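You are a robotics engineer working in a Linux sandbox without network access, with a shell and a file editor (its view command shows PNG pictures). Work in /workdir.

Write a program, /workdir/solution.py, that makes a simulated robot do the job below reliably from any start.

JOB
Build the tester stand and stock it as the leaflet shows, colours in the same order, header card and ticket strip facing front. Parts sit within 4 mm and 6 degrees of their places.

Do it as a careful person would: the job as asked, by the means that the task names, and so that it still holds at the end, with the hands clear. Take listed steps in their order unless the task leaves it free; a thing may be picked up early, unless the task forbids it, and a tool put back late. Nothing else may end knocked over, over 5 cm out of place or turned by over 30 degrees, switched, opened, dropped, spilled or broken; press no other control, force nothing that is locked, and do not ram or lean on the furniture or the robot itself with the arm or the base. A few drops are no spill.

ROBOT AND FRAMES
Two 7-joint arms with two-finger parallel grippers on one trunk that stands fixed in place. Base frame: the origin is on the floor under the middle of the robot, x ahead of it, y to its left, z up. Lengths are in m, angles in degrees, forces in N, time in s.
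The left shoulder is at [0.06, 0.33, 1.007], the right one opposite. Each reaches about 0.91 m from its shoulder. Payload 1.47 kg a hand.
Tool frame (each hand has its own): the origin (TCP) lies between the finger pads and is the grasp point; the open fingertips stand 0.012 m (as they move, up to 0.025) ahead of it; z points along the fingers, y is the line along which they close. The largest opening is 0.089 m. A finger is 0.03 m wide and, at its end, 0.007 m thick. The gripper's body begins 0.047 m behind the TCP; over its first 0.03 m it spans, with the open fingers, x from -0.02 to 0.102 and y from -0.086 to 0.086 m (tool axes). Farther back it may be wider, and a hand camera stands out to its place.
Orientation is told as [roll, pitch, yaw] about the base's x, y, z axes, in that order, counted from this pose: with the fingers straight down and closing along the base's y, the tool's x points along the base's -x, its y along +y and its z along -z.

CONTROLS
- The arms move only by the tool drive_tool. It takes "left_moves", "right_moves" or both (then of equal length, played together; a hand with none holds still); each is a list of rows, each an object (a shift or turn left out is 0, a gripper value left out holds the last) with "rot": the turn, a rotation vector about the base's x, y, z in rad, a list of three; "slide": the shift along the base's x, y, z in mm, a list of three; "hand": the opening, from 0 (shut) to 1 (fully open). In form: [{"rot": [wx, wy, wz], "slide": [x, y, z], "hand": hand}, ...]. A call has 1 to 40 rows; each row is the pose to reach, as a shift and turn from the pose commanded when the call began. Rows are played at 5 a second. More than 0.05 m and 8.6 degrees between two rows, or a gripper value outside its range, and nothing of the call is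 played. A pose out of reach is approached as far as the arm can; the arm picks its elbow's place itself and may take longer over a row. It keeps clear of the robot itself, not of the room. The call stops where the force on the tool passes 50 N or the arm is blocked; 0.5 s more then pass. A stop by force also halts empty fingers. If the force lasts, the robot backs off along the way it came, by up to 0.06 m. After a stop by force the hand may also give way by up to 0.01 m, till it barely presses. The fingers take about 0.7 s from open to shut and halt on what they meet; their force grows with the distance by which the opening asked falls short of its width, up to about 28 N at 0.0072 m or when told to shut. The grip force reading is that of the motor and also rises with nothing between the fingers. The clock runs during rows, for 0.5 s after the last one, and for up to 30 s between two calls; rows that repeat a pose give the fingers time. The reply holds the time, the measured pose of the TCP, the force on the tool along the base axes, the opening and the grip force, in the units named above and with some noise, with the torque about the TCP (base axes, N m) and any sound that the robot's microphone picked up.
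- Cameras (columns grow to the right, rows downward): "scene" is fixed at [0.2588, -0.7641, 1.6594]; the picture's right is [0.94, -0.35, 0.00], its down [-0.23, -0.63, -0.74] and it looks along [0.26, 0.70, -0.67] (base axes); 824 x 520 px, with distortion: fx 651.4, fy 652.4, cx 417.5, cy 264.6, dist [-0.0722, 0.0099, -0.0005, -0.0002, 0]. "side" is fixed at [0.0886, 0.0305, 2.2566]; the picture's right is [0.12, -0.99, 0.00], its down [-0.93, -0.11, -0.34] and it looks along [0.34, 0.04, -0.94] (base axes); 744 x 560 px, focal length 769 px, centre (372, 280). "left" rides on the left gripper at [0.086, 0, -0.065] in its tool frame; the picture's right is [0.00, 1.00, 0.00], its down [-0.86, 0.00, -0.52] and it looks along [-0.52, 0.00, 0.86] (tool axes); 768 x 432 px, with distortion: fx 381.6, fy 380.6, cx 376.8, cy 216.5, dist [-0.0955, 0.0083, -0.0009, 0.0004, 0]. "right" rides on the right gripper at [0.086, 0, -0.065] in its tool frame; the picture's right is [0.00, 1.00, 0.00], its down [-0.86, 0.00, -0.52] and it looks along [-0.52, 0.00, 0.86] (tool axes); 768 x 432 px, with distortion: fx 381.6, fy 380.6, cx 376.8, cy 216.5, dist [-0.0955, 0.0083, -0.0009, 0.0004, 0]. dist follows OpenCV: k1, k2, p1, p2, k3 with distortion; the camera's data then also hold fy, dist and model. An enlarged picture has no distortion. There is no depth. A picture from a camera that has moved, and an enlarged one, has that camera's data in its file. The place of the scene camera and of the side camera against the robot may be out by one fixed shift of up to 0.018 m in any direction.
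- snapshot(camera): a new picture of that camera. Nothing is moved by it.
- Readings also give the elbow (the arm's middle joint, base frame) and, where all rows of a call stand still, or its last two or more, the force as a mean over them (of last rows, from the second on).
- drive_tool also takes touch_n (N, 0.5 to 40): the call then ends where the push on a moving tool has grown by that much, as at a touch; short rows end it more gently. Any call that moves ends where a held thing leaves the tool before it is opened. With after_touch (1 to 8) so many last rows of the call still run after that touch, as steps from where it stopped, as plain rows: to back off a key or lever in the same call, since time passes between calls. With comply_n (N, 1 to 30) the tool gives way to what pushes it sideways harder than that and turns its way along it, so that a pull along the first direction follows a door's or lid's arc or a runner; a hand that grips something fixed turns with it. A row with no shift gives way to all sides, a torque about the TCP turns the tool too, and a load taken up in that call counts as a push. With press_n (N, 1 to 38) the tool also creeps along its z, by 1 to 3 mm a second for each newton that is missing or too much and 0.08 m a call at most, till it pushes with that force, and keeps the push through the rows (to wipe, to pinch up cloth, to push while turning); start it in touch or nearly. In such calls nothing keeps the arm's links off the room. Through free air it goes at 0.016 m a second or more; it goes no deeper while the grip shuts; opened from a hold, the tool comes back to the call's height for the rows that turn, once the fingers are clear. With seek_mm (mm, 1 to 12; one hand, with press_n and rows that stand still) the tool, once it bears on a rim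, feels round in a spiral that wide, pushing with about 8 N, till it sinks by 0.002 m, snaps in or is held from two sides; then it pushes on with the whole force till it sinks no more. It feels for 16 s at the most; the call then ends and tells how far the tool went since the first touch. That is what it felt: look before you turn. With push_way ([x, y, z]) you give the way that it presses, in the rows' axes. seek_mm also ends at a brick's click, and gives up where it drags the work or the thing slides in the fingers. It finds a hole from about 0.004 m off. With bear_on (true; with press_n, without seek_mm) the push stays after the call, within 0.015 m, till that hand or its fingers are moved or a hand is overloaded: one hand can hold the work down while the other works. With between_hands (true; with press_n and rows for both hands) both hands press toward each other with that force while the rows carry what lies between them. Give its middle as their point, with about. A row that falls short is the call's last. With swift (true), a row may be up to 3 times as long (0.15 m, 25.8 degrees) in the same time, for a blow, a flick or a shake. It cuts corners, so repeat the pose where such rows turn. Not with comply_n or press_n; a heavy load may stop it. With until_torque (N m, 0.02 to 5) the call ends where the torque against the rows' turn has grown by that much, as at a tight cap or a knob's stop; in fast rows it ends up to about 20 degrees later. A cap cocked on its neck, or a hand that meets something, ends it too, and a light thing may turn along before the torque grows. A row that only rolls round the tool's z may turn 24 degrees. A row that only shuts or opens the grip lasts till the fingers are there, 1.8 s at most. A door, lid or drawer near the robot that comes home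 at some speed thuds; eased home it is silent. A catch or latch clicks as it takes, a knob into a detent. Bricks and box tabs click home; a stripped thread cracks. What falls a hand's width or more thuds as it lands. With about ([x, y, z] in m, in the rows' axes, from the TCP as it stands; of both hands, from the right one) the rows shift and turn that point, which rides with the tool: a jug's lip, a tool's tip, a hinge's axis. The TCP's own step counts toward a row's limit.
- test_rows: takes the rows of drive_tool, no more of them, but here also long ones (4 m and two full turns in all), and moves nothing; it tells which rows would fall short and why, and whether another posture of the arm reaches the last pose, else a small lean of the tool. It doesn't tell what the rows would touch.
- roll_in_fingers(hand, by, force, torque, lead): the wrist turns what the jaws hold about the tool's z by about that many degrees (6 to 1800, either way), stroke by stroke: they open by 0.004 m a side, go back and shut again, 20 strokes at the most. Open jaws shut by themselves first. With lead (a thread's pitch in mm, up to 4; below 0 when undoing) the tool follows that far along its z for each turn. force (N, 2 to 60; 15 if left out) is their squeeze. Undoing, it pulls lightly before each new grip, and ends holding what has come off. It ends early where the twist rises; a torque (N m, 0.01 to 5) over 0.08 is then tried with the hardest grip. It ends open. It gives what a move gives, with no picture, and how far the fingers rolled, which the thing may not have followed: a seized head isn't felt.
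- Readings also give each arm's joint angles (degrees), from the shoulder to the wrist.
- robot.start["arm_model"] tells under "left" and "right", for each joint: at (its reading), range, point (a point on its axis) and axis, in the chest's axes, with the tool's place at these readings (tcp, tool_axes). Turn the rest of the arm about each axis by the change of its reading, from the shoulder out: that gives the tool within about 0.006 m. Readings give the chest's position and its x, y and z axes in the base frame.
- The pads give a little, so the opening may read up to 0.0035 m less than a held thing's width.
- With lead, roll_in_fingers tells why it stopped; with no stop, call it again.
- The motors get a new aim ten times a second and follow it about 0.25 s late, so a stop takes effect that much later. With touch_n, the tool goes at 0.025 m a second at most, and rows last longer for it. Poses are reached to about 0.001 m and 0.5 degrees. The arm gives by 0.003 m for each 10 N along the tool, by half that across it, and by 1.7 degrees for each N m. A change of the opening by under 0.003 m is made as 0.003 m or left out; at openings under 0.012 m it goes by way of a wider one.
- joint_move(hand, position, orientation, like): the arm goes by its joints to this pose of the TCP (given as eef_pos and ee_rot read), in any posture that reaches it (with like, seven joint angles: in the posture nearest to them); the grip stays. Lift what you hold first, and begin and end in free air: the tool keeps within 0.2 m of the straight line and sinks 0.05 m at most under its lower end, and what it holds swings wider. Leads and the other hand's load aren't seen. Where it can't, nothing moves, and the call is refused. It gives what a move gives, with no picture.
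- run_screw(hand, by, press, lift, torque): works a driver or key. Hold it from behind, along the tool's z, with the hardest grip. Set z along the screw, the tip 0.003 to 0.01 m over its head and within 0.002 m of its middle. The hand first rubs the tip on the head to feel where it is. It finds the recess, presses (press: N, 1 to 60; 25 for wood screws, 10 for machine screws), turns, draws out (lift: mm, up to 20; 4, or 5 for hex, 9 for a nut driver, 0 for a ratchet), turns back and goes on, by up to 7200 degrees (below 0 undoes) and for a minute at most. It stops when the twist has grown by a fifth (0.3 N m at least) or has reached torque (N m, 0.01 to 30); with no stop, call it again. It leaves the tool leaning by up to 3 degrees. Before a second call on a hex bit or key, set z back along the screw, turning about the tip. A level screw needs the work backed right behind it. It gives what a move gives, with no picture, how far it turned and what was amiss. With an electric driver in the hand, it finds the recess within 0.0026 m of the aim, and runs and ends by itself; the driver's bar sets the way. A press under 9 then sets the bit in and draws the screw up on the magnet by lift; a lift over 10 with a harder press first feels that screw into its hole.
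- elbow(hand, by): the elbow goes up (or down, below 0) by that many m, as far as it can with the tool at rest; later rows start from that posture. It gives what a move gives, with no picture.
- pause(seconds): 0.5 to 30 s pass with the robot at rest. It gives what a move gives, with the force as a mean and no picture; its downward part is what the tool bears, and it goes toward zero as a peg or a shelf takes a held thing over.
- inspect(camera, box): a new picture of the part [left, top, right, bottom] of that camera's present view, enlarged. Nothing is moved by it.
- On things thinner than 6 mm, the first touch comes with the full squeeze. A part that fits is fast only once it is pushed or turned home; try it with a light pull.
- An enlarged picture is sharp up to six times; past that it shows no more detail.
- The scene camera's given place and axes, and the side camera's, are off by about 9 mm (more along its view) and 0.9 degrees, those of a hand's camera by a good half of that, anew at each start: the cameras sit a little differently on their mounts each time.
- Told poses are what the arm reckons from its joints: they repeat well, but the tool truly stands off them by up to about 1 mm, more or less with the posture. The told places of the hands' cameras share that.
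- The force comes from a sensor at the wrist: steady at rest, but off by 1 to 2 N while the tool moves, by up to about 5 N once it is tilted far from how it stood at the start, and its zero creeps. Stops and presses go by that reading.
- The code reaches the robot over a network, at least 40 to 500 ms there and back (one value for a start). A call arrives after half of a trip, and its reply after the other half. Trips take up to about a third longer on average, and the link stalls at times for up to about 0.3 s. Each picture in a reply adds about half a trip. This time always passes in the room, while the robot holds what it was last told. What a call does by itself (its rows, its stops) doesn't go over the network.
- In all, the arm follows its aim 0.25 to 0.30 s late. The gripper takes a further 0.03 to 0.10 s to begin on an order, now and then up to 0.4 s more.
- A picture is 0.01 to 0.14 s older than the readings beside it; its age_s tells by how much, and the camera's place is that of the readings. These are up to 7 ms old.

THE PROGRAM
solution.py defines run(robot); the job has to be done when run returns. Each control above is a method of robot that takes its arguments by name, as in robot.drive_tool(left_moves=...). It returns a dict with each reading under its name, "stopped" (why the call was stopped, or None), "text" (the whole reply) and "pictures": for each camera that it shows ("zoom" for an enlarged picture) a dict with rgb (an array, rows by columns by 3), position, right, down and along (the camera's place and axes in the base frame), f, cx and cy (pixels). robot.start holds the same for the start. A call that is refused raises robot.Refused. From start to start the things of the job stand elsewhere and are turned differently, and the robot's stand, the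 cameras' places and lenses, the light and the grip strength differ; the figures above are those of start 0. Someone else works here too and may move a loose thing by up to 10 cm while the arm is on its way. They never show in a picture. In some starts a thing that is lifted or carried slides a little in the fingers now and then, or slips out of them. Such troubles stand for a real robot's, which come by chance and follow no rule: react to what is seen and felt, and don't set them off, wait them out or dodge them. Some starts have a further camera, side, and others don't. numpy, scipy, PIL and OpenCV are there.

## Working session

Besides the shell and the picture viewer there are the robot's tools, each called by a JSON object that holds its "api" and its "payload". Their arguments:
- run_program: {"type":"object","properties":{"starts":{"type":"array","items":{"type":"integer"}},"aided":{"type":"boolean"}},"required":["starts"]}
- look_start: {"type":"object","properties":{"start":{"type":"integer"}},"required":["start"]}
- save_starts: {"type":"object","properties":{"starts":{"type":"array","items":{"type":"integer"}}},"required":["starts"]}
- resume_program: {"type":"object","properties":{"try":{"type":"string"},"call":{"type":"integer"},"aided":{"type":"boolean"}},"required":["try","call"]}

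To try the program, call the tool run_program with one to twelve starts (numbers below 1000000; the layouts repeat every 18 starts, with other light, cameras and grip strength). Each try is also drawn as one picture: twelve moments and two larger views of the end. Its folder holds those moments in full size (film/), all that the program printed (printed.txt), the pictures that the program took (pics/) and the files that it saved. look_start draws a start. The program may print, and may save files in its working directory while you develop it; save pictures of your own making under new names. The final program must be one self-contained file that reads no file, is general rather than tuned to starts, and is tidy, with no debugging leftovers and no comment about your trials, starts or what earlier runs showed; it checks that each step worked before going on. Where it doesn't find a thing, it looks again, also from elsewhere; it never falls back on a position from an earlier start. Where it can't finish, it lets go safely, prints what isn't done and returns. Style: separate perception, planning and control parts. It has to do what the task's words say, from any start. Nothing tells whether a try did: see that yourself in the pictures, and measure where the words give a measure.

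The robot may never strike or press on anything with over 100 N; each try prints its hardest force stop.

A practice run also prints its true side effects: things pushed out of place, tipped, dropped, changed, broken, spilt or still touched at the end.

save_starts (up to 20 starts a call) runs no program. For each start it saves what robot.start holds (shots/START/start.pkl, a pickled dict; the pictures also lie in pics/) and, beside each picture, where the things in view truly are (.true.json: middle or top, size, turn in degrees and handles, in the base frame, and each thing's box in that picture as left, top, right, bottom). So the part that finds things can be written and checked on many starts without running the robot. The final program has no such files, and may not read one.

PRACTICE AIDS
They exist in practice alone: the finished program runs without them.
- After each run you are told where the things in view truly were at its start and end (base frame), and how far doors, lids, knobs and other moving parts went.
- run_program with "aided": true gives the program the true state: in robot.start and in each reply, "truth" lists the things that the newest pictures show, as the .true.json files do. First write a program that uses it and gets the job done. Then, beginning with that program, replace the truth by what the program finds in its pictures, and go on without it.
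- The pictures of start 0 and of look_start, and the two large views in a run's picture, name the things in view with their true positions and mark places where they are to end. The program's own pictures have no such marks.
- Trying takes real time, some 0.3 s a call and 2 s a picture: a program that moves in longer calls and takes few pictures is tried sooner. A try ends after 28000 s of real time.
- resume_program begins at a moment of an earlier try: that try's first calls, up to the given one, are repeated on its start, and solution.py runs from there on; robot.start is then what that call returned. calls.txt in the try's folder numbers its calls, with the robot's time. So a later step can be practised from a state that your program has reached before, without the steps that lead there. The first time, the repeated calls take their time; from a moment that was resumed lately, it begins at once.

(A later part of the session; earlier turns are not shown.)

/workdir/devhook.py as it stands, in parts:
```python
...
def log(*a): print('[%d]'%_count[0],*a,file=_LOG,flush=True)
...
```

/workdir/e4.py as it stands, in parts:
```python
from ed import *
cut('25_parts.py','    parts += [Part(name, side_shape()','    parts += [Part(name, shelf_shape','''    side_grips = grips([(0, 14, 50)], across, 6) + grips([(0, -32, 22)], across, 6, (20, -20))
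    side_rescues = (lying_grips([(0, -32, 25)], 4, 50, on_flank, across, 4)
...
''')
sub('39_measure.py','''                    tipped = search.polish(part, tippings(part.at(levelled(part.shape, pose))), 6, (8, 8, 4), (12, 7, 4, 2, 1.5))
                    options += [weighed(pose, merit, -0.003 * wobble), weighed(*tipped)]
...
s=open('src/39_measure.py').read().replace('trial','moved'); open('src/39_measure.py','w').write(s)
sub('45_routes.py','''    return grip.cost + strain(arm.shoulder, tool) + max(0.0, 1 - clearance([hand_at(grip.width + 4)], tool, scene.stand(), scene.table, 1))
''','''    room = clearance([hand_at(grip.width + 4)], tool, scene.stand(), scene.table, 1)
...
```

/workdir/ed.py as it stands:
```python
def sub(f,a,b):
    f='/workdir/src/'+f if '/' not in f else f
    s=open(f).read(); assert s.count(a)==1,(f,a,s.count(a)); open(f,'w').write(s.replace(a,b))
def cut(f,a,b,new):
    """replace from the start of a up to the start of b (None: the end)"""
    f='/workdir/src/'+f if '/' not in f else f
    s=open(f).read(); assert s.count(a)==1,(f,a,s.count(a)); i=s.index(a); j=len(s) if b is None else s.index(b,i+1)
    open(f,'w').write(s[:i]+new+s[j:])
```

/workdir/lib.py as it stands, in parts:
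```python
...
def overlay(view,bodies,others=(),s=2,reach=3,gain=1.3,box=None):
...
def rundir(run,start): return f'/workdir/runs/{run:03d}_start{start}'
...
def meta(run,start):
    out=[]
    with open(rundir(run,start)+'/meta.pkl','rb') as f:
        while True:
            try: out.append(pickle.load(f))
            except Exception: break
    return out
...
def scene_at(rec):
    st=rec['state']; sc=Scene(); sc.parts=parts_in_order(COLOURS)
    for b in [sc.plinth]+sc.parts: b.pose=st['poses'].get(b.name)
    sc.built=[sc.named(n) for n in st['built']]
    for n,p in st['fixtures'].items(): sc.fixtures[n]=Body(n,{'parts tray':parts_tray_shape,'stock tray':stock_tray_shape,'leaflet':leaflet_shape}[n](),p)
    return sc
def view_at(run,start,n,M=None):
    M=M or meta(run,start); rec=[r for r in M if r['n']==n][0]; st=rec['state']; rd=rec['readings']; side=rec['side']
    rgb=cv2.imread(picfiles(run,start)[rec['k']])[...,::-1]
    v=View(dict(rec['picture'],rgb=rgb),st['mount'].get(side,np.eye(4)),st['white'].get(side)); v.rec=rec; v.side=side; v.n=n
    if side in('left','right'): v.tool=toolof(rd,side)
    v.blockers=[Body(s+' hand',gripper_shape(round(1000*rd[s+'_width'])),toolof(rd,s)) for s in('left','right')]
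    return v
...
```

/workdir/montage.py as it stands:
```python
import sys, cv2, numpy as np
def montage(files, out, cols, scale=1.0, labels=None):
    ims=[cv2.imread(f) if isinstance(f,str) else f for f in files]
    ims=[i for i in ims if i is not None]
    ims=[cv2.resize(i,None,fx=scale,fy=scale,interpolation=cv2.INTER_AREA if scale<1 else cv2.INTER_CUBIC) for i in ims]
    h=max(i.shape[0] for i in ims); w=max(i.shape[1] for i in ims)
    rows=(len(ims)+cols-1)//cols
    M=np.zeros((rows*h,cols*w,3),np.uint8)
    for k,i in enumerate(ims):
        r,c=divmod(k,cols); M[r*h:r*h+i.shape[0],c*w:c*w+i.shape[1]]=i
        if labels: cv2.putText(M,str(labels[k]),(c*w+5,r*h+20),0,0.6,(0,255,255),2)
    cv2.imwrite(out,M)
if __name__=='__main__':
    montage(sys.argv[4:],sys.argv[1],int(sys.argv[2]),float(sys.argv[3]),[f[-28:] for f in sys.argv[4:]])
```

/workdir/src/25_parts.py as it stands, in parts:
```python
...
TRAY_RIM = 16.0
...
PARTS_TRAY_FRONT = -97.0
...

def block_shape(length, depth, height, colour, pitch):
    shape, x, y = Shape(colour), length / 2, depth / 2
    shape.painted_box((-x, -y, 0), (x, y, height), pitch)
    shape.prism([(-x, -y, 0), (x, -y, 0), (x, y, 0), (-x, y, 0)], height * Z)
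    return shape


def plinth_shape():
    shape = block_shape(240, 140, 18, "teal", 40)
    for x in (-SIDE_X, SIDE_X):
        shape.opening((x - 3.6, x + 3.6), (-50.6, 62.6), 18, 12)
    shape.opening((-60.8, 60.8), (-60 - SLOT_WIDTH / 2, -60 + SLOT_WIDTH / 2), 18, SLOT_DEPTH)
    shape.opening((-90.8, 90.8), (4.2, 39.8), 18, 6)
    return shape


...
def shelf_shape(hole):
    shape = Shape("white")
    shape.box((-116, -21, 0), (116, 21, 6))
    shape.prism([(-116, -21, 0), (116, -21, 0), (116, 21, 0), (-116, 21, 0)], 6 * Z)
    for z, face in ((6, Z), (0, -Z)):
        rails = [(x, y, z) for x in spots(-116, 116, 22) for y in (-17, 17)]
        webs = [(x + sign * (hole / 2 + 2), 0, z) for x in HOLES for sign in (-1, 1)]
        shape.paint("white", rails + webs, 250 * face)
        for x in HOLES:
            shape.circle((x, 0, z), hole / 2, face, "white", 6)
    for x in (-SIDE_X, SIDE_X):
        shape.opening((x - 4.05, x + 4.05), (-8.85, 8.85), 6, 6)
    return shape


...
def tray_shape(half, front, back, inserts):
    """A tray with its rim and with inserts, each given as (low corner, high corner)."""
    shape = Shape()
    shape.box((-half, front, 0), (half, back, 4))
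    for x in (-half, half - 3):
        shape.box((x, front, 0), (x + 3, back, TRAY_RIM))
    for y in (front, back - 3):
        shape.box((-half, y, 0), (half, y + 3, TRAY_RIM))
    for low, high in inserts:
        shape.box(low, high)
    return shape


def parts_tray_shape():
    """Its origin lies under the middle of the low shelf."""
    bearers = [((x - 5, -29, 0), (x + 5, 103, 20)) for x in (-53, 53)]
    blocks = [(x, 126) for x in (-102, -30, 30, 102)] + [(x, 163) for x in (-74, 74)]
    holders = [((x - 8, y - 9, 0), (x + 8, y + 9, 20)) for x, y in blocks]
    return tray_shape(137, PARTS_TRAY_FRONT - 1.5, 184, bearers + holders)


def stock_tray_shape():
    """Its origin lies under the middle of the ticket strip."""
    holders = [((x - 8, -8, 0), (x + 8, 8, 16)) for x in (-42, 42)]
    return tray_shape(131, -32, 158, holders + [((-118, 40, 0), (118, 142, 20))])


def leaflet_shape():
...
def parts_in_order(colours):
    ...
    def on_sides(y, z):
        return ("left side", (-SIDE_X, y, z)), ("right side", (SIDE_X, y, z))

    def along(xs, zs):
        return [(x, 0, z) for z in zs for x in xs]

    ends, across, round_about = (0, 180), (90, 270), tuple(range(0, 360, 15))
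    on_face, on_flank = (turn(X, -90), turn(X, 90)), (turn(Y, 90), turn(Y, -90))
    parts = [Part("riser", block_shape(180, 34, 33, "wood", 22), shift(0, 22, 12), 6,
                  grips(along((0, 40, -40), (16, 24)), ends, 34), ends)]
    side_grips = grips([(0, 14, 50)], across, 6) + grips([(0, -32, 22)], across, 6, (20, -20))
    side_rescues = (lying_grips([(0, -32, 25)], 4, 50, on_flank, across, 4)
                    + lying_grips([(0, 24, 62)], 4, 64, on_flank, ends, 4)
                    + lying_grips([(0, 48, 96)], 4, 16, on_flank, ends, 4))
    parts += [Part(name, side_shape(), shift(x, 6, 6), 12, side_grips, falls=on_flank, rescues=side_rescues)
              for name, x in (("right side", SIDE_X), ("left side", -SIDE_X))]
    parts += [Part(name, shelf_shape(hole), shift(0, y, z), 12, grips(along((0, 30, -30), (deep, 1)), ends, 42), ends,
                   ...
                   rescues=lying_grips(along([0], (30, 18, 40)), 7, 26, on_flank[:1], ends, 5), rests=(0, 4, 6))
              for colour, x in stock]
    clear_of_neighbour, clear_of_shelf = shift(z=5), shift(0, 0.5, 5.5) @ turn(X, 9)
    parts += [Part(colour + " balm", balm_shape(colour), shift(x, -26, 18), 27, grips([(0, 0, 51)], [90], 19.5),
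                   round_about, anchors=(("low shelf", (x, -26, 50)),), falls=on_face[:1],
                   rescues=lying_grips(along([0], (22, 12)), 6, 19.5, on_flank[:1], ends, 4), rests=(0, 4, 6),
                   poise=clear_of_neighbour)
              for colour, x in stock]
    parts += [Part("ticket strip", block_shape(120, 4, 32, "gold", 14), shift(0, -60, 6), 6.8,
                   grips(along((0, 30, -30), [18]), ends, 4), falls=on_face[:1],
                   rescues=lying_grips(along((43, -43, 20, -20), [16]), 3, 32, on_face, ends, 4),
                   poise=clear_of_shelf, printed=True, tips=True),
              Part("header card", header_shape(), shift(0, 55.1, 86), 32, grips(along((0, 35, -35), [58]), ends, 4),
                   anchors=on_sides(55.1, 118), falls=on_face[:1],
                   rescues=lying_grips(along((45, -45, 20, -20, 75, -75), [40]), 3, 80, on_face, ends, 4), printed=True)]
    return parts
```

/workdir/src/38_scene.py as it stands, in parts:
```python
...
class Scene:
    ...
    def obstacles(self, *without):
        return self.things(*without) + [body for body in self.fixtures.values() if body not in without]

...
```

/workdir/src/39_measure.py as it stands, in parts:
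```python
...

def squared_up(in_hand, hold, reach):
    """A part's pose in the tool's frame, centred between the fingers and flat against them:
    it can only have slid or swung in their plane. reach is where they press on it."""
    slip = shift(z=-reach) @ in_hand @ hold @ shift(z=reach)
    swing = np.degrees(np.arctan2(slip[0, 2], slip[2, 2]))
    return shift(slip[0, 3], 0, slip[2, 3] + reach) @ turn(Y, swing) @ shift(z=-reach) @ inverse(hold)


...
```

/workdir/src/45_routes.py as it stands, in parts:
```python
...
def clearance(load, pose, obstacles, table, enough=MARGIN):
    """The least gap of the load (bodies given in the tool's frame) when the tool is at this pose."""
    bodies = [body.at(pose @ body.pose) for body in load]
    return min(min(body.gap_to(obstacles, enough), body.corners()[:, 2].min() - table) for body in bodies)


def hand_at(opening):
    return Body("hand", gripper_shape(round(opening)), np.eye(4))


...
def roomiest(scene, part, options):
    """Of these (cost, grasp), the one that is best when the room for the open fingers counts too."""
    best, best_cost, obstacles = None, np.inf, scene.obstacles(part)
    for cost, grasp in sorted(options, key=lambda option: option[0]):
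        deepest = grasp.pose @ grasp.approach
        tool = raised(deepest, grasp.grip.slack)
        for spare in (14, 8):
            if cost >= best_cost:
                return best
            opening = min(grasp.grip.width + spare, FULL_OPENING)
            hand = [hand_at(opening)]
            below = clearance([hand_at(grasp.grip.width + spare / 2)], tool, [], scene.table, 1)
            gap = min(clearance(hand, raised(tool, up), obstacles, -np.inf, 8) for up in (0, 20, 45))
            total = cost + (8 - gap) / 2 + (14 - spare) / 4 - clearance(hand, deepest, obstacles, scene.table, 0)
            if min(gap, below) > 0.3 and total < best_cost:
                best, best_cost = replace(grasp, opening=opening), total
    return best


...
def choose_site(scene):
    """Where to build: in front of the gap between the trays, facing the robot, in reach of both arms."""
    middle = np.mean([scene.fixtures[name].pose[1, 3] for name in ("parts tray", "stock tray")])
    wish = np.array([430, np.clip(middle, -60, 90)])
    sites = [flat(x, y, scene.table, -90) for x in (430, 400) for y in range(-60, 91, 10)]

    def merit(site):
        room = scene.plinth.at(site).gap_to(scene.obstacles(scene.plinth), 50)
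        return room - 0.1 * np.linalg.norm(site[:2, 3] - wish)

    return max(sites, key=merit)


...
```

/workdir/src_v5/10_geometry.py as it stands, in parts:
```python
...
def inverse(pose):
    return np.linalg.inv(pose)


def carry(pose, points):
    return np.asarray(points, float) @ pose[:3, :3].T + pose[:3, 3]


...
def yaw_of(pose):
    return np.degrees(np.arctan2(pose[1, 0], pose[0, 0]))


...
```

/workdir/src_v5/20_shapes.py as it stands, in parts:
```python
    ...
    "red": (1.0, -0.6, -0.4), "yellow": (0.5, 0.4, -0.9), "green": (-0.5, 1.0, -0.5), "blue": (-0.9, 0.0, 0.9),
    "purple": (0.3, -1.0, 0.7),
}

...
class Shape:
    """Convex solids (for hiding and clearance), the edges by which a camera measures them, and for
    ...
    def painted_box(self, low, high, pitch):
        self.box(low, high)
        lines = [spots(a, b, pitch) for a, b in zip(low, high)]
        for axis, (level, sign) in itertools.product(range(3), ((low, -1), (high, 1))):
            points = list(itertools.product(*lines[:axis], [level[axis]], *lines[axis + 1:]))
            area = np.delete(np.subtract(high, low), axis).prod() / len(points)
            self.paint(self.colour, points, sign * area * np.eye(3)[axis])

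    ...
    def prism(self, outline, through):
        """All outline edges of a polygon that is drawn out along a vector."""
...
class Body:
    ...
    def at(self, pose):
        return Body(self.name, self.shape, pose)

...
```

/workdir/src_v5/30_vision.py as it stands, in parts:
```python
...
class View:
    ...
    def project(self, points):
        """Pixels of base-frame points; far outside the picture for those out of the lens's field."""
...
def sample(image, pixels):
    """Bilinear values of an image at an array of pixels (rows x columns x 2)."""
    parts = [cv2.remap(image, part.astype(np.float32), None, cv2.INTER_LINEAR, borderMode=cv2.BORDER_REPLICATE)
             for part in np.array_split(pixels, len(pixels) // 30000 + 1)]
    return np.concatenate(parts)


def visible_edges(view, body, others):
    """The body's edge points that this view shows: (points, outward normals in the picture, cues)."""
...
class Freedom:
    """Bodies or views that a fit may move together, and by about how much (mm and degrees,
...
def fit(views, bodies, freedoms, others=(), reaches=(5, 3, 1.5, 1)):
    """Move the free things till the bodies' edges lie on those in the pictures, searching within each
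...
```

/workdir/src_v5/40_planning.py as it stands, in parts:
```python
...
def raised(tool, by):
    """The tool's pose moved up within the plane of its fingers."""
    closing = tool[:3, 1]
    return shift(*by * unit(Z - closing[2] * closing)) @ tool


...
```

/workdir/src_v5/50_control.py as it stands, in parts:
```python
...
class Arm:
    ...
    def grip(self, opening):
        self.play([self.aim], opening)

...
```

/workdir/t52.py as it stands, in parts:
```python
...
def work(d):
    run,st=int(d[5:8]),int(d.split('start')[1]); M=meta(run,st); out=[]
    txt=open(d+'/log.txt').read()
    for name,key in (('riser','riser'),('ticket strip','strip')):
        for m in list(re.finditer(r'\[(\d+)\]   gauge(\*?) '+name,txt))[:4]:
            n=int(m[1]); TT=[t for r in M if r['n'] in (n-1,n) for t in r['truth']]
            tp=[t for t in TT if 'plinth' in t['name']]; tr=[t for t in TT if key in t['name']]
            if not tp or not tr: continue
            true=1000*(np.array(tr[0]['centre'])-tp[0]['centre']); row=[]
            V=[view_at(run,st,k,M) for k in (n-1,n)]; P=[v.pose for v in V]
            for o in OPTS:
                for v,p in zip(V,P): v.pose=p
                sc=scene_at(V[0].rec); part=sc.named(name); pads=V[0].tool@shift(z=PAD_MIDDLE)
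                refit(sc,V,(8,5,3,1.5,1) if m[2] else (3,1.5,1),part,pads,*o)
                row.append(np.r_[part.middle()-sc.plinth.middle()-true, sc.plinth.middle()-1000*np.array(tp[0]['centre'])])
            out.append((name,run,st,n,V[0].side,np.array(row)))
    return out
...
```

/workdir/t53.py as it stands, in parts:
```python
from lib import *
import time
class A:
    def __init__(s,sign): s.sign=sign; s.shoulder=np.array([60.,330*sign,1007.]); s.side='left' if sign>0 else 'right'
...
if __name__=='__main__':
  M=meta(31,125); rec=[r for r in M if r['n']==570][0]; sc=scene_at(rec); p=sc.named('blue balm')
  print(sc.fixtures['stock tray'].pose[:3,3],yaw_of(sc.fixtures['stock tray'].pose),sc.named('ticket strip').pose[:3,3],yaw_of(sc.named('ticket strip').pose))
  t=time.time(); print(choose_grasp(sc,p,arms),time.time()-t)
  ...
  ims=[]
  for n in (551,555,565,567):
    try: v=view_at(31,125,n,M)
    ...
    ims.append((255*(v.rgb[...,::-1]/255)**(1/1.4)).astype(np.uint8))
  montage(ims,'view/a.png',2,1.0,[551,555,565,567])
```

View /workdir/view/a.png

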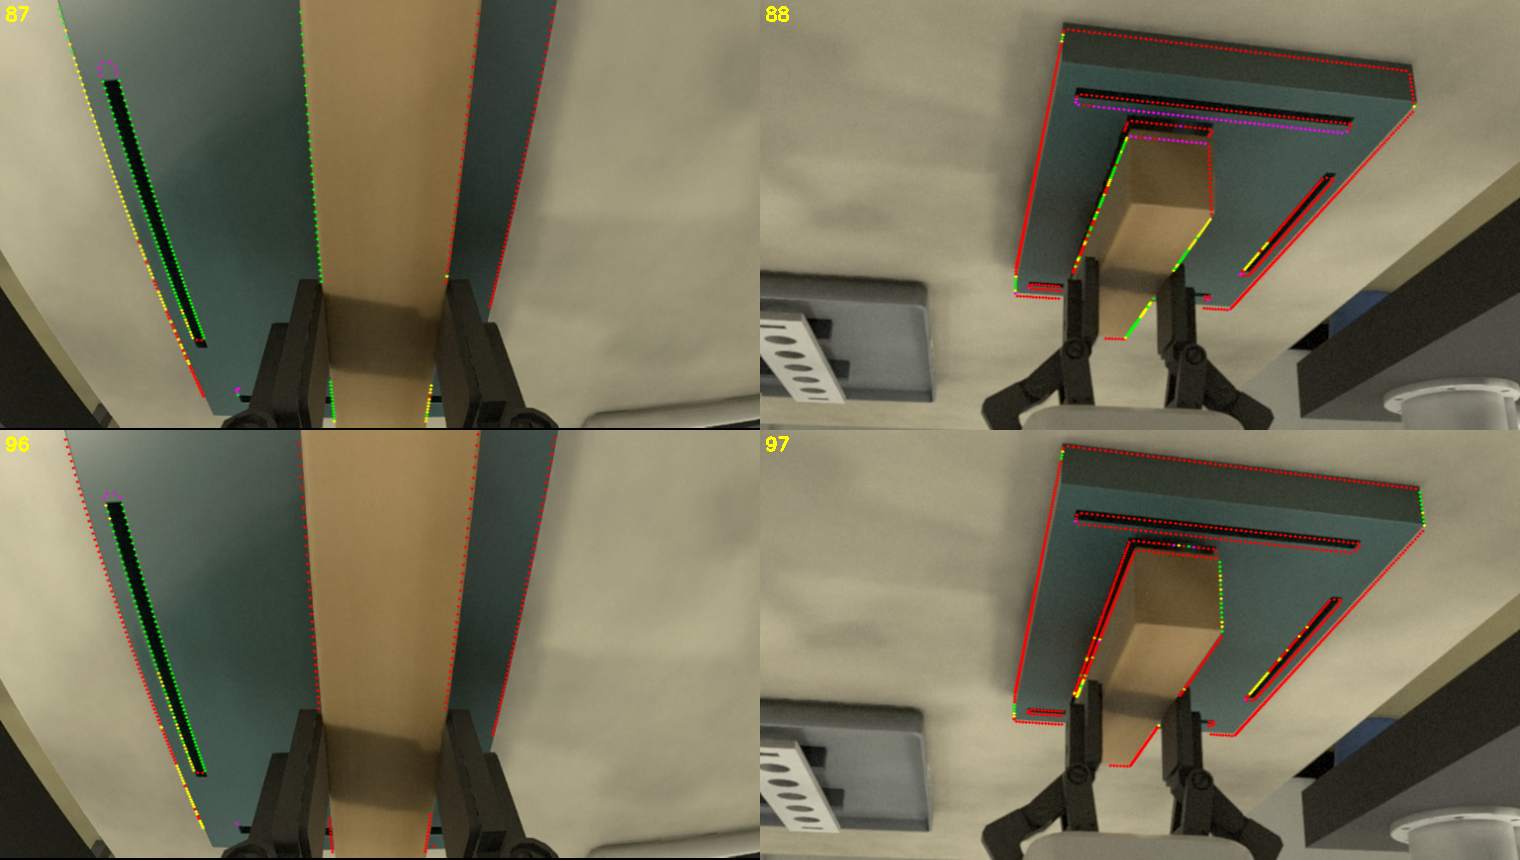

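```bash
cd /workdir; sed -i "s/r\['n'\]==570/r['n']==597/; s/(551,555,565,567)/(551,555,564,566)/g; s/\[551,555,565,567\]/[551,555,564,566]/" t53.py; python3 t53.py
```

```text
[ 627.17 -324.44  740.56] -89.63100272330652 [ 620.96 -335.19  743.46] -96.18547806876877
None 1.9241633415222168
[-62.47 -18.85  13.23]
(11.0, 33.5, np.float64(15.079203683584723)) 0.30562686920166016
```

View /workdir/view/a.png

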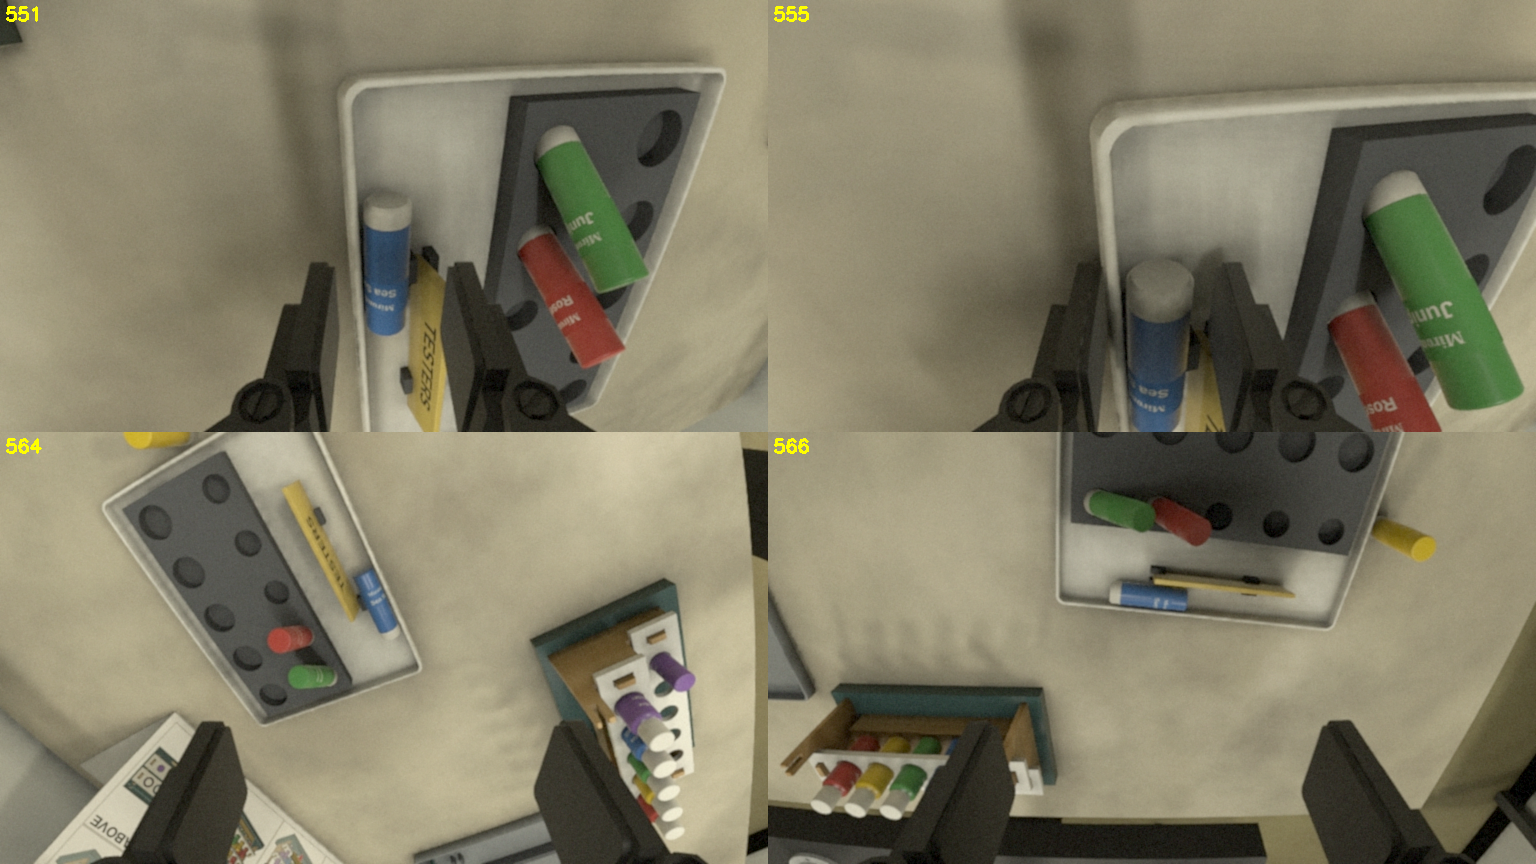

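```bash
cd /workdir; grep -n "colours\|CUES" src/*.py | grep -v "^src/25\|^src/58\|^src/38"; python3 - <<'E'
from ed import *
sub('20_shapes.py','''    "purple": (0.3, -1.0, 0.7),
''','''    "purple": (0.3, -1.0, 0.7), "dark": (-0.33, -0.34, -0.33),
''')
cut('25_parts.py','def block_shape(','def plinth_shape','''def rectangle(half, front, back, z=0):
    return [(-half, front, z), (half, front, z), (half, back, z), (-half, back, z)]


def block_shape(length, depth, height, colour, pitch, rounding=0.0):
    """Rounded edges make the ends look shorter by so much."""
    shape, x, y = Shape(colour), length / 2, depth / 2
    shape.painted_box((-x, -y, 0), (x, y, height), pitch)
    shape.prism(rectangle(x - rounding, -y, y), height * Z)
    return shape


''')
sub('25_parts.py','shape.prism([(-116, -21, 0), (116, -21, 0), (116, 21, 0), (-116, 21, 0)], 6 * Z)','shape.prism(rectangle(116, -21, 21), 6 * Z)')
sub('25_parts.py','block_shape(180, 34, 33, "wood", 22)','block_shape(180, 34, 33, "wood", 22, 0.6)')
sub('25_parts.py','block_shape(120, 4, 32, "gold", 14)','block_shape(120, 4, 32, "gold", 14, 0.4)')
sub('25_parts.py','''(low corner, high corner)."""
    shape = Shape()''','''(low corner, high corner)."""
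    shape = Shape("dark")''')
sub('25_parts.py','''    return tray_shape(137, PARTS_TRAY_FRONT - 1.5, 184, bearers + holders)
''','''    shape = tray_shape(137, PARTS_TRAY_FRONT - 1.5, 184, bearers + holders)
    shape.prism(rectangle(137, PARTS_TRAY_FRONT - 1.5, 184), TRAY_RIM * Z)
    return shape
''')
sub('25_parts.py','''    return tray_shape(131, -32, 158, holders + [((-118, 40, 0), (118, 142, 20))])
''','''    shape = tray_shape(131, -32, 158, holders + [((-118, 40, 0), (118, 142, 20))])
    shape.prism(rectangle(118, 40, 142, 4), 16 * Z)
    return shape
''')
sub('39_measure.py','def squared_up(','''def refit_trays(scene, views):
    """Follow the trays if they have been pushed a little."""
    for tray in scene.fixtures.values():
        moved = tray.at(tray.pose)
        if fit(views, [moved], [Freedom([moved], (8, 8, 0), (0, 0, 4))], scene.obstacles(), (14, 8, 4, 2))[tray.name] > 0.45:
            tray.pose = moved.pose


def squared_up(''')
sub('45_routes.py','''            gap = min(clearance(hand, raised(tool, up), obstacles, -np.inf, 8) for up in (0, 20, 45))
''','''            gap = min(clearance(hand, raised(tool, up), obstacles, -np.inf, 8) for up in (0, 20, 45))
            shut = clearance([hand_at(grasp.grip.width)], tool, obstacles, -np.inf, 1)
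''')
sub('45_routes.py','if min(gap, below) > 0.3 and','if min(gap, shut, below) > 0.3 and')
E
cat > t54.py <<'E'
from lib import *
import re
def six(p): return '[%.1f %.1f|%.1f]'%(*p[:2,3],yaw_of(p))
ims=[]
for run,st in ((31,125),(30,115),(29,93),(29,97),(28,100),(31,127)):
    M=meta(run,st); txt=open(rundir(run,st)+'/log.txt').read()
    for m in list(re.finditer(r'\[(\d+)\]   revise',txt))[:9]:
        n=int(m[1]); ns=[r['n'] for r in M if r['n']>n and 'k' in r][:3]
        V=[view_at(run,st,k,M) for k in ns]; sc=scene_at([r for r in M if r['n']>ns[-1]][0]); out=[]
        for name in ('stock tray','parts tray'):
            tray=sc.fixtures[name]; moved=tray.at(tray.pose)
            sh=fit(V,[moved],[Freedom([moved],(8,8,0),(0,0,4))],sc.obstacles(),(14,8,4,2))[name]
            cnt=sum(len(visible_edges(v,moved,sc.obstacles())[0]) for v in V)
            out.append('%s %s %.2f n%d'%(name,six(inverse(tray.pose)@moved.pose),sh,cnt)); tray.pose=moved.pose
        print(run,st,n,*out)
        if (st,n) in ((125,560),) or (st in (115,97) and len(ims)<6 and m.start()==txt.index(m[0]) ): ims+=[overlay(v,[sc.fixtures['stock tray'],sc.fixtures['parts tray']],sc.obstacles(),s=1) for v in V[:2]]
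montage(ims[:6],'view/a.png',2,1.0,list(range(6)))
E
python3 t54.py; python3 t53.py >/dev/null; python3 t54.py > /dev/null; python3 - <<'E'
exec(open('/workdir/t53.py').read().split("  ims=[]")[0])
E
```

```text
src/20_shapes.py:6:CUES = {
src/20_shapes.py:26:        self.colours = set()
src/20_shapes.py:78:        self.colours.add(colour)
src/20_shapes.py:93:        edges = rows_of(points, tangent, face, wall, CUES[cue], np.full(3, rim))
src/20_shapes.py:123:        edges = rows_of(radius * out + z * Z, np.cross(Z, out), out, away, CUES[self.colour], np.full(3, 1e-3))
src/20_shapes.py:146:                found.append(rows_of(radius * out + heights * Z, Z, out + lean, out - lean, CUES[self.colour], np.zeros(3)))
src/30_vision.py:167:    # The cue picks the edge; its exact place is the steepest change of the plain colours.
src/35_search.py:2:# Perception: finding parts by their colours
src/35_search.py:9:    """Looks for shapes in some views. Known bodies may hide them, and account for their own colours."""
src/35_search.py:23:            struck = [body for body in self.known if any(alike(colour, other) for other in body.shape.colours)]
src/35_search.py:37:        """For each of these poses: how well the shape's colours fill its outline and end there (up to 1),
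src/35_search.py:123:        which counts both colours and edges."""
src/37_leaflet.py:2:    """The small round patches of stock colours in a view: (colour, pixel, diameter)."""
src/37_leaflet.py:13:    """The leaflet's plan shows the stock as five evenly spaced dots. Yields the colours of each
src/39_measure.py:180:    gold = np.median(np.log(sample(view.rgb, pixels[seen]) + 8) @ CUES["gold"], 0)
31 125 55 stock tray [0.0 0.0|-0.0] 0.00 n0 parts tray [-0.6 0.4|-0.5] 0.47 n1109
31 125 127 stock tray [2.1 0.6|-0.3] 0.71 n228 parts tray [-1.2 0.0|0.1] 0.72 n346
31 125 296 stock tray [1.7 -0.6|0.6] 0.39 n718 parts tray [-1.3 1.5|-0.5] 0.61 n355
31 125 312 stock tray [1.5 -0.9|0.7] 0.35 n718 parts tray [-1.3 1.2|-0.3] 0.77 n347
31 125 330 stock tray [-5.3 -3.6|-2.1] 0.47 n712 parts tray [-1.9 1.5|-0.8] 0.59 n343
31 125 349 stock tray [-12.4 -6.0|-5.3] 0.44 n313 parts tray [-3.2 -0.0|0.1] 0.88 n85
31 125 355 stock tray [1.7 -0.7|0.3] 0.19 n554 parts tray [-3.1 0.0|0.0] 0.87 n79
31 125 431 stock tray [-1.1 -0.5|0.0] 0.18 n791 parts tray [-0.6 1.8|0.0] 0.62 n286
31 125 460 stock tray [-11.7 -6.1|-5.4] 0.56 n440 parts tray [-2.0 4.7|-1.5] 0.58 n228
30 115 156 stock tray [-0.3 -1.1|0.8] 0.36 n10 parts tray [-0.7 0.9|0.0] 0.57 n1126
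29 93 187 stock tray [1.7 0.7|-0.4] 0.54 n725 parts tray [-2.9 0.1|0.1] 0.91 n136
29 93 451 stock tray [1.9 0.9|-0.1] 0.48 n956 parts tray [-2.5 0.5|-0.0] 0.89 n118
29 97 90 stock tray [-0.0 0.0|0.0] 0.00 n0 parts tray [0.5 1.0|-0.1] 0.64 n1035
28 100 192 stock tray [-0.1 0.3|-0.1] 0.57 n702 parts tray [-1.8 0.8|0.0] 0.85 n310
31 127 36 stock tray [1.0 0.8|-0.3] 0.72 n423 parts tray [-1.1 1.7|0.0] 0.86 n771
31 127 42 stock tray [1.6 -1.6|0.1] 0.64 n382 parts tray [-1.5 -1.5|-0.0] 0.80 n720
[ 627.17 -324.44  740.56] -89.63100272330652 [ 620.96 -335.19  743.46] -96.18547806876877
None 2.4109599590301514
[-62.47 -18.85  13.23]
None 2.238635540008545
```

View /workdir/view/a.png

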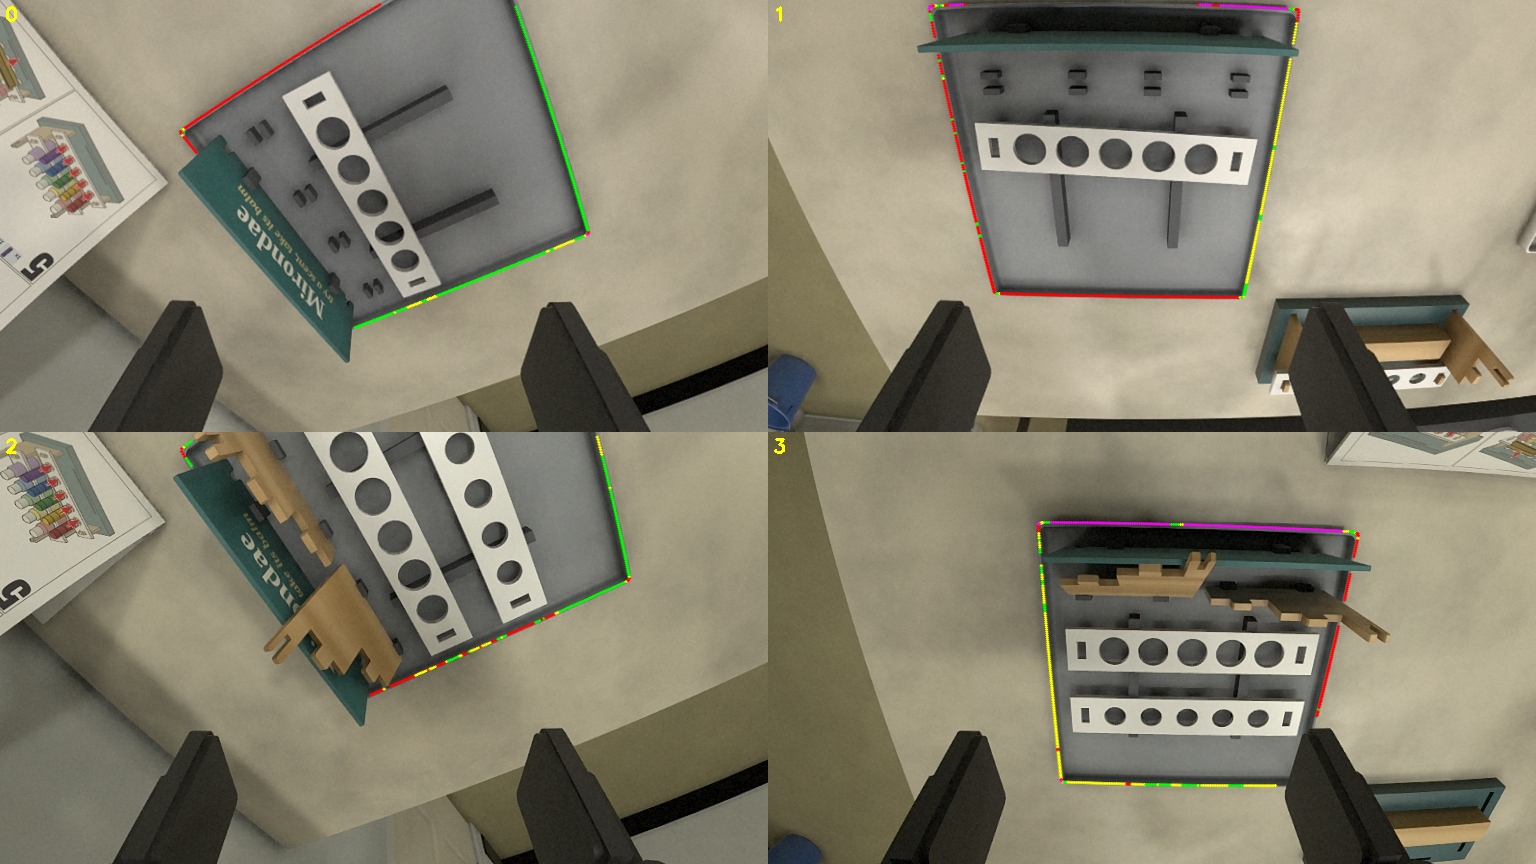

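```bash
cd /workdir; cat > t55.py <<'E'
from lib import *
import re
def rectified(v,pose,z,xr,yr,s=3):
    xs,ys=np.meshgrid(np.arange(xr[0],xr[1],1/s),np.arange(yr[1],yr[0],-1/s))
    px=v.project(carry(pose,np.stack([xs,ys,0*xs+z],-1)))
    im=sample(v.rgb,px)[...,::-1]; im=(255*(im/255)**(1/1.3)).astype(np.uint8).copy()
    for x in range(-150,151,10):
        c=int((x-xr[0])*s); im[::4 if x%50==0 else 15,c:c+1]=(0,0,255)
    for y in range(-150,201,10):
        r=int((yr[1]-y)*s)
        if r>=0: im[r:r+1,::4 if y%50==0 else 15]=(0,0,255)
    return im
M=meta(29,93); ns=[r['n'] for r in M if r['n']>451 and 'k' in r][:3]
sc=scene_at([r for r in M if r['n']>ns[-1]][0]); v=view_at(29,93,ns[1],M)
T=[t for t in M[0]['truth'] if 'strip' in t['name']]
pose=sc.fixtures['stock tray'].pose; print(pose[:3,3],yaw_of(pose),T)
a=rectified(v,pose,20,(-140,140),(-40,170)); b=rectified(v,pose,16,(-140,140),(-40,170))
montage([a,b],'view/a.png',2,1.0,['z20','z16']); print(carry(inverse(pose),v.eye))
E
python3 t55.py
```

```text
[ 575.88 -221.69  740.13] -89.61181562551573 [{'name': 'ticket strip', 'centre': [0.576, -0.225, 0.76], 'size': [0.12, 0.004, 0.032], 'yaw': -90.0, 'tilt': 0, 'foot_top_z': [0.744, 0.776]}]
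[-33.87 134.57 327.27]
```

View /workdir/view/a.png

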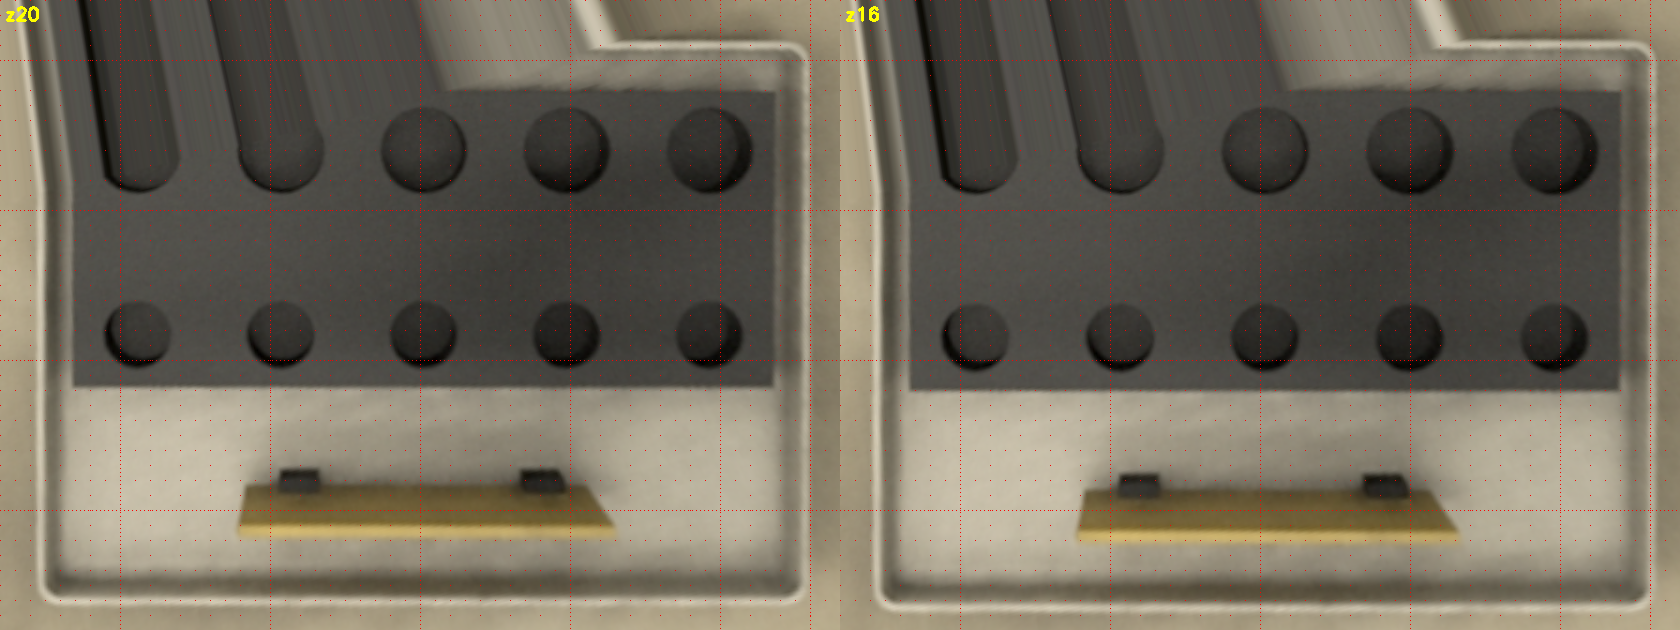

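```bash
cd /workdir; python3 - <<'E'
exec(open('/workdir/t55.py').read().split("M=meta")[0])
M=meta(30,115); ns=[r['n'] for r in M if r['n']>156 and 'k' in r][:3]
sc=scene_at([r for r in M if r['n']>ns[-1]][0]); v=view_at(30,115,ns[1],M)
pose=sc.fixtures['parts tray'].pose
a=rectified(v,pose,16,(-150,150),(-110,200),2.7); v2=view_at(30,115,ns[2],M); b=rectified(v2,pose,16,(-150,150),(-110,200),2.7)
montage([a,b],'view/a.png',2,1.0,['z16','z16']); print(carry(inverse(pose),v.eye),carry(inverse(pose),v2.eye))
E
```

```text
[ 22.52 192.3  324.27] [-94.86 -13.74 323.75]
```

View /workdir/view/a.png

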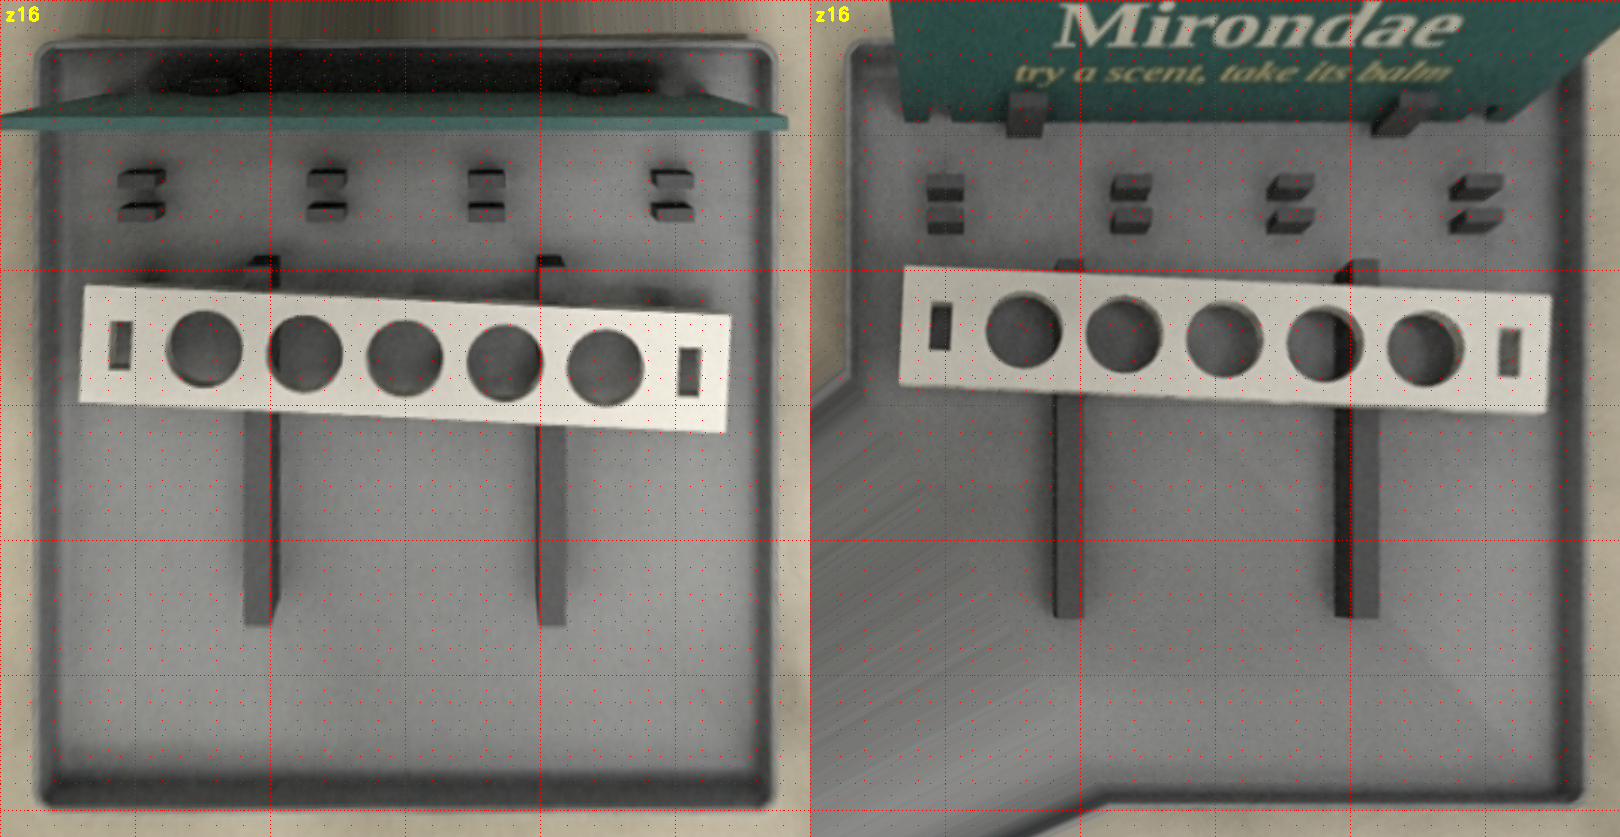

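```bash
cd /workdir; python3 - <<'E'
from ed import *
sub('25_parts.py','''    shape = tray_shape(137, PARTS_TRAY_FRONT - 1.5, 184, bearers + holders)
    shape.prism(rectangle(137, PARTS_TRAY_FRONT - 1.5, 184), TRAY_RIM * Z)
''','''    outline = 137, PARTS_TRAY_FRONT - 1.5, 185
    shape = tray_shape(*outline, bearers + holders)
    shape.prism(rectangle(*outline), TRAY_RIM * Z)
''')
sub('25_parts.py','''    holders = [((x - 8, -8, 0), (x + 8, 8, 16)) for x in (-42, 42)]
    shape = tray_shape(131, -32, 158, holders + [((-118, 40, 0), (118, 142, 20))])
    shape.prism(rectangle(118, 40, 142, 4), 16 * Z)
''','''    holders = [((x - 7.5, -7.5, 0), (x + 7.5, 7.5, 14)) for x in (-40, 40)]
    shape = tray_shape(130, -34, 156, holders + [((-118, 40, 0), (118, 140, 18))])
    shape.prism(rectangle(118, 40, 140, 4), 14 * Z)
''')
E
sed -i 's/(14,8,4,2)/(22,13,7,4,2)/' t54.py; python3 t54.py; python3 - <<'E'
exec(open('/workdir/t53.py').read().split("  ims=[]")[0])
E
```

```text
31 125 55 stock tray [0.0 0.0|-0.0] 0.00 n0 parts tray [-0.5 0.4|-0.5] 0.47 n1107
31 125 127 stock tray [2.1 0.6|-0.3] 0.77 n227 parts tray [-1.1 0.0|0.1] 0.72 n344
31 125 296 stock tray [0.1 0.2|-0.2] 0.89 n719 parts tray [-1.9 1.8|-0.7] 0.65 n358
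31 125 312 stock tray [0.0 0.0|-0.2] 0.91 n712 parts tray [-1.5 1.0|-0.4] 0.73 n347
31 125 330 stock tray [-5.4 -4.0|-2.2] 0.76 n711 parts tray [-2.1 1.7|-0.9] 0.63 n343
31 125 349 stock tray [-13.2 -6.4|-5.7] 0.58 n296 parts tray [-3.2 0.0|0.1] 0.88 n85
31 125 355 stock tray [-12.8 -7.0|-5.6] 0.72 n543 parts tray [-3.1 0.0|0.0] 0.87 n79
31 125 431 stock tray [-12.7 -7.4|-5.5] 0.82 n752 parts tray [-0.6 0.7|0.0] 0.66 n286
31 125 460 stock tray [-13.3 -6.9|-5.7] 0.67 n439 parts tray [-2.0 4.3|-1.5] 0.55 n228
30 115 156 stock tray [0.7 -0.1|-0.2] 0.38 n10 parts tray [-0.7 1.0|0.0] 0.57 n1096
29 93 187 stock tray [-7.4 0.0|-0.2] 0.59 n715 parts tray [-2.9 -0.9|0.0] 0.91 n136
29 93 451 stock tray [1.5 0.6|-0.1] 0.74 n951 parts tray [-2.5 0.5|-0.0] 0.89 n117
29 97 90 stock tray [-0.0 0.0|0.0] 0.00 n0 parts tray [0.5 1.0|-0.1] 0.61 n1035
28 100 192 stock tray [-0.2 0.2|-0.2] 0.94 n686 parts tray [-1.8 0.7|-0.1] 0.85 n311
31 127 36 stock tray [1.1 0.7|-0.2] 0.88 n362 parts tray [-1.1 1.4|-0.0] 0.84 n770
31 127 42 stock tray [1.4 0.3|-0.0] 0.88 n388 parts tray [-1.5 -2.4|-0.0] 0.78 n720
[ 627.17 -324.44  740.56] -89.63100272330652 [ 620.96 -335.19  743.46] -96.18547806876877
None 2.537907600402832
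[-62.47 -18.85  13.23]
None 2.394998550415039
```

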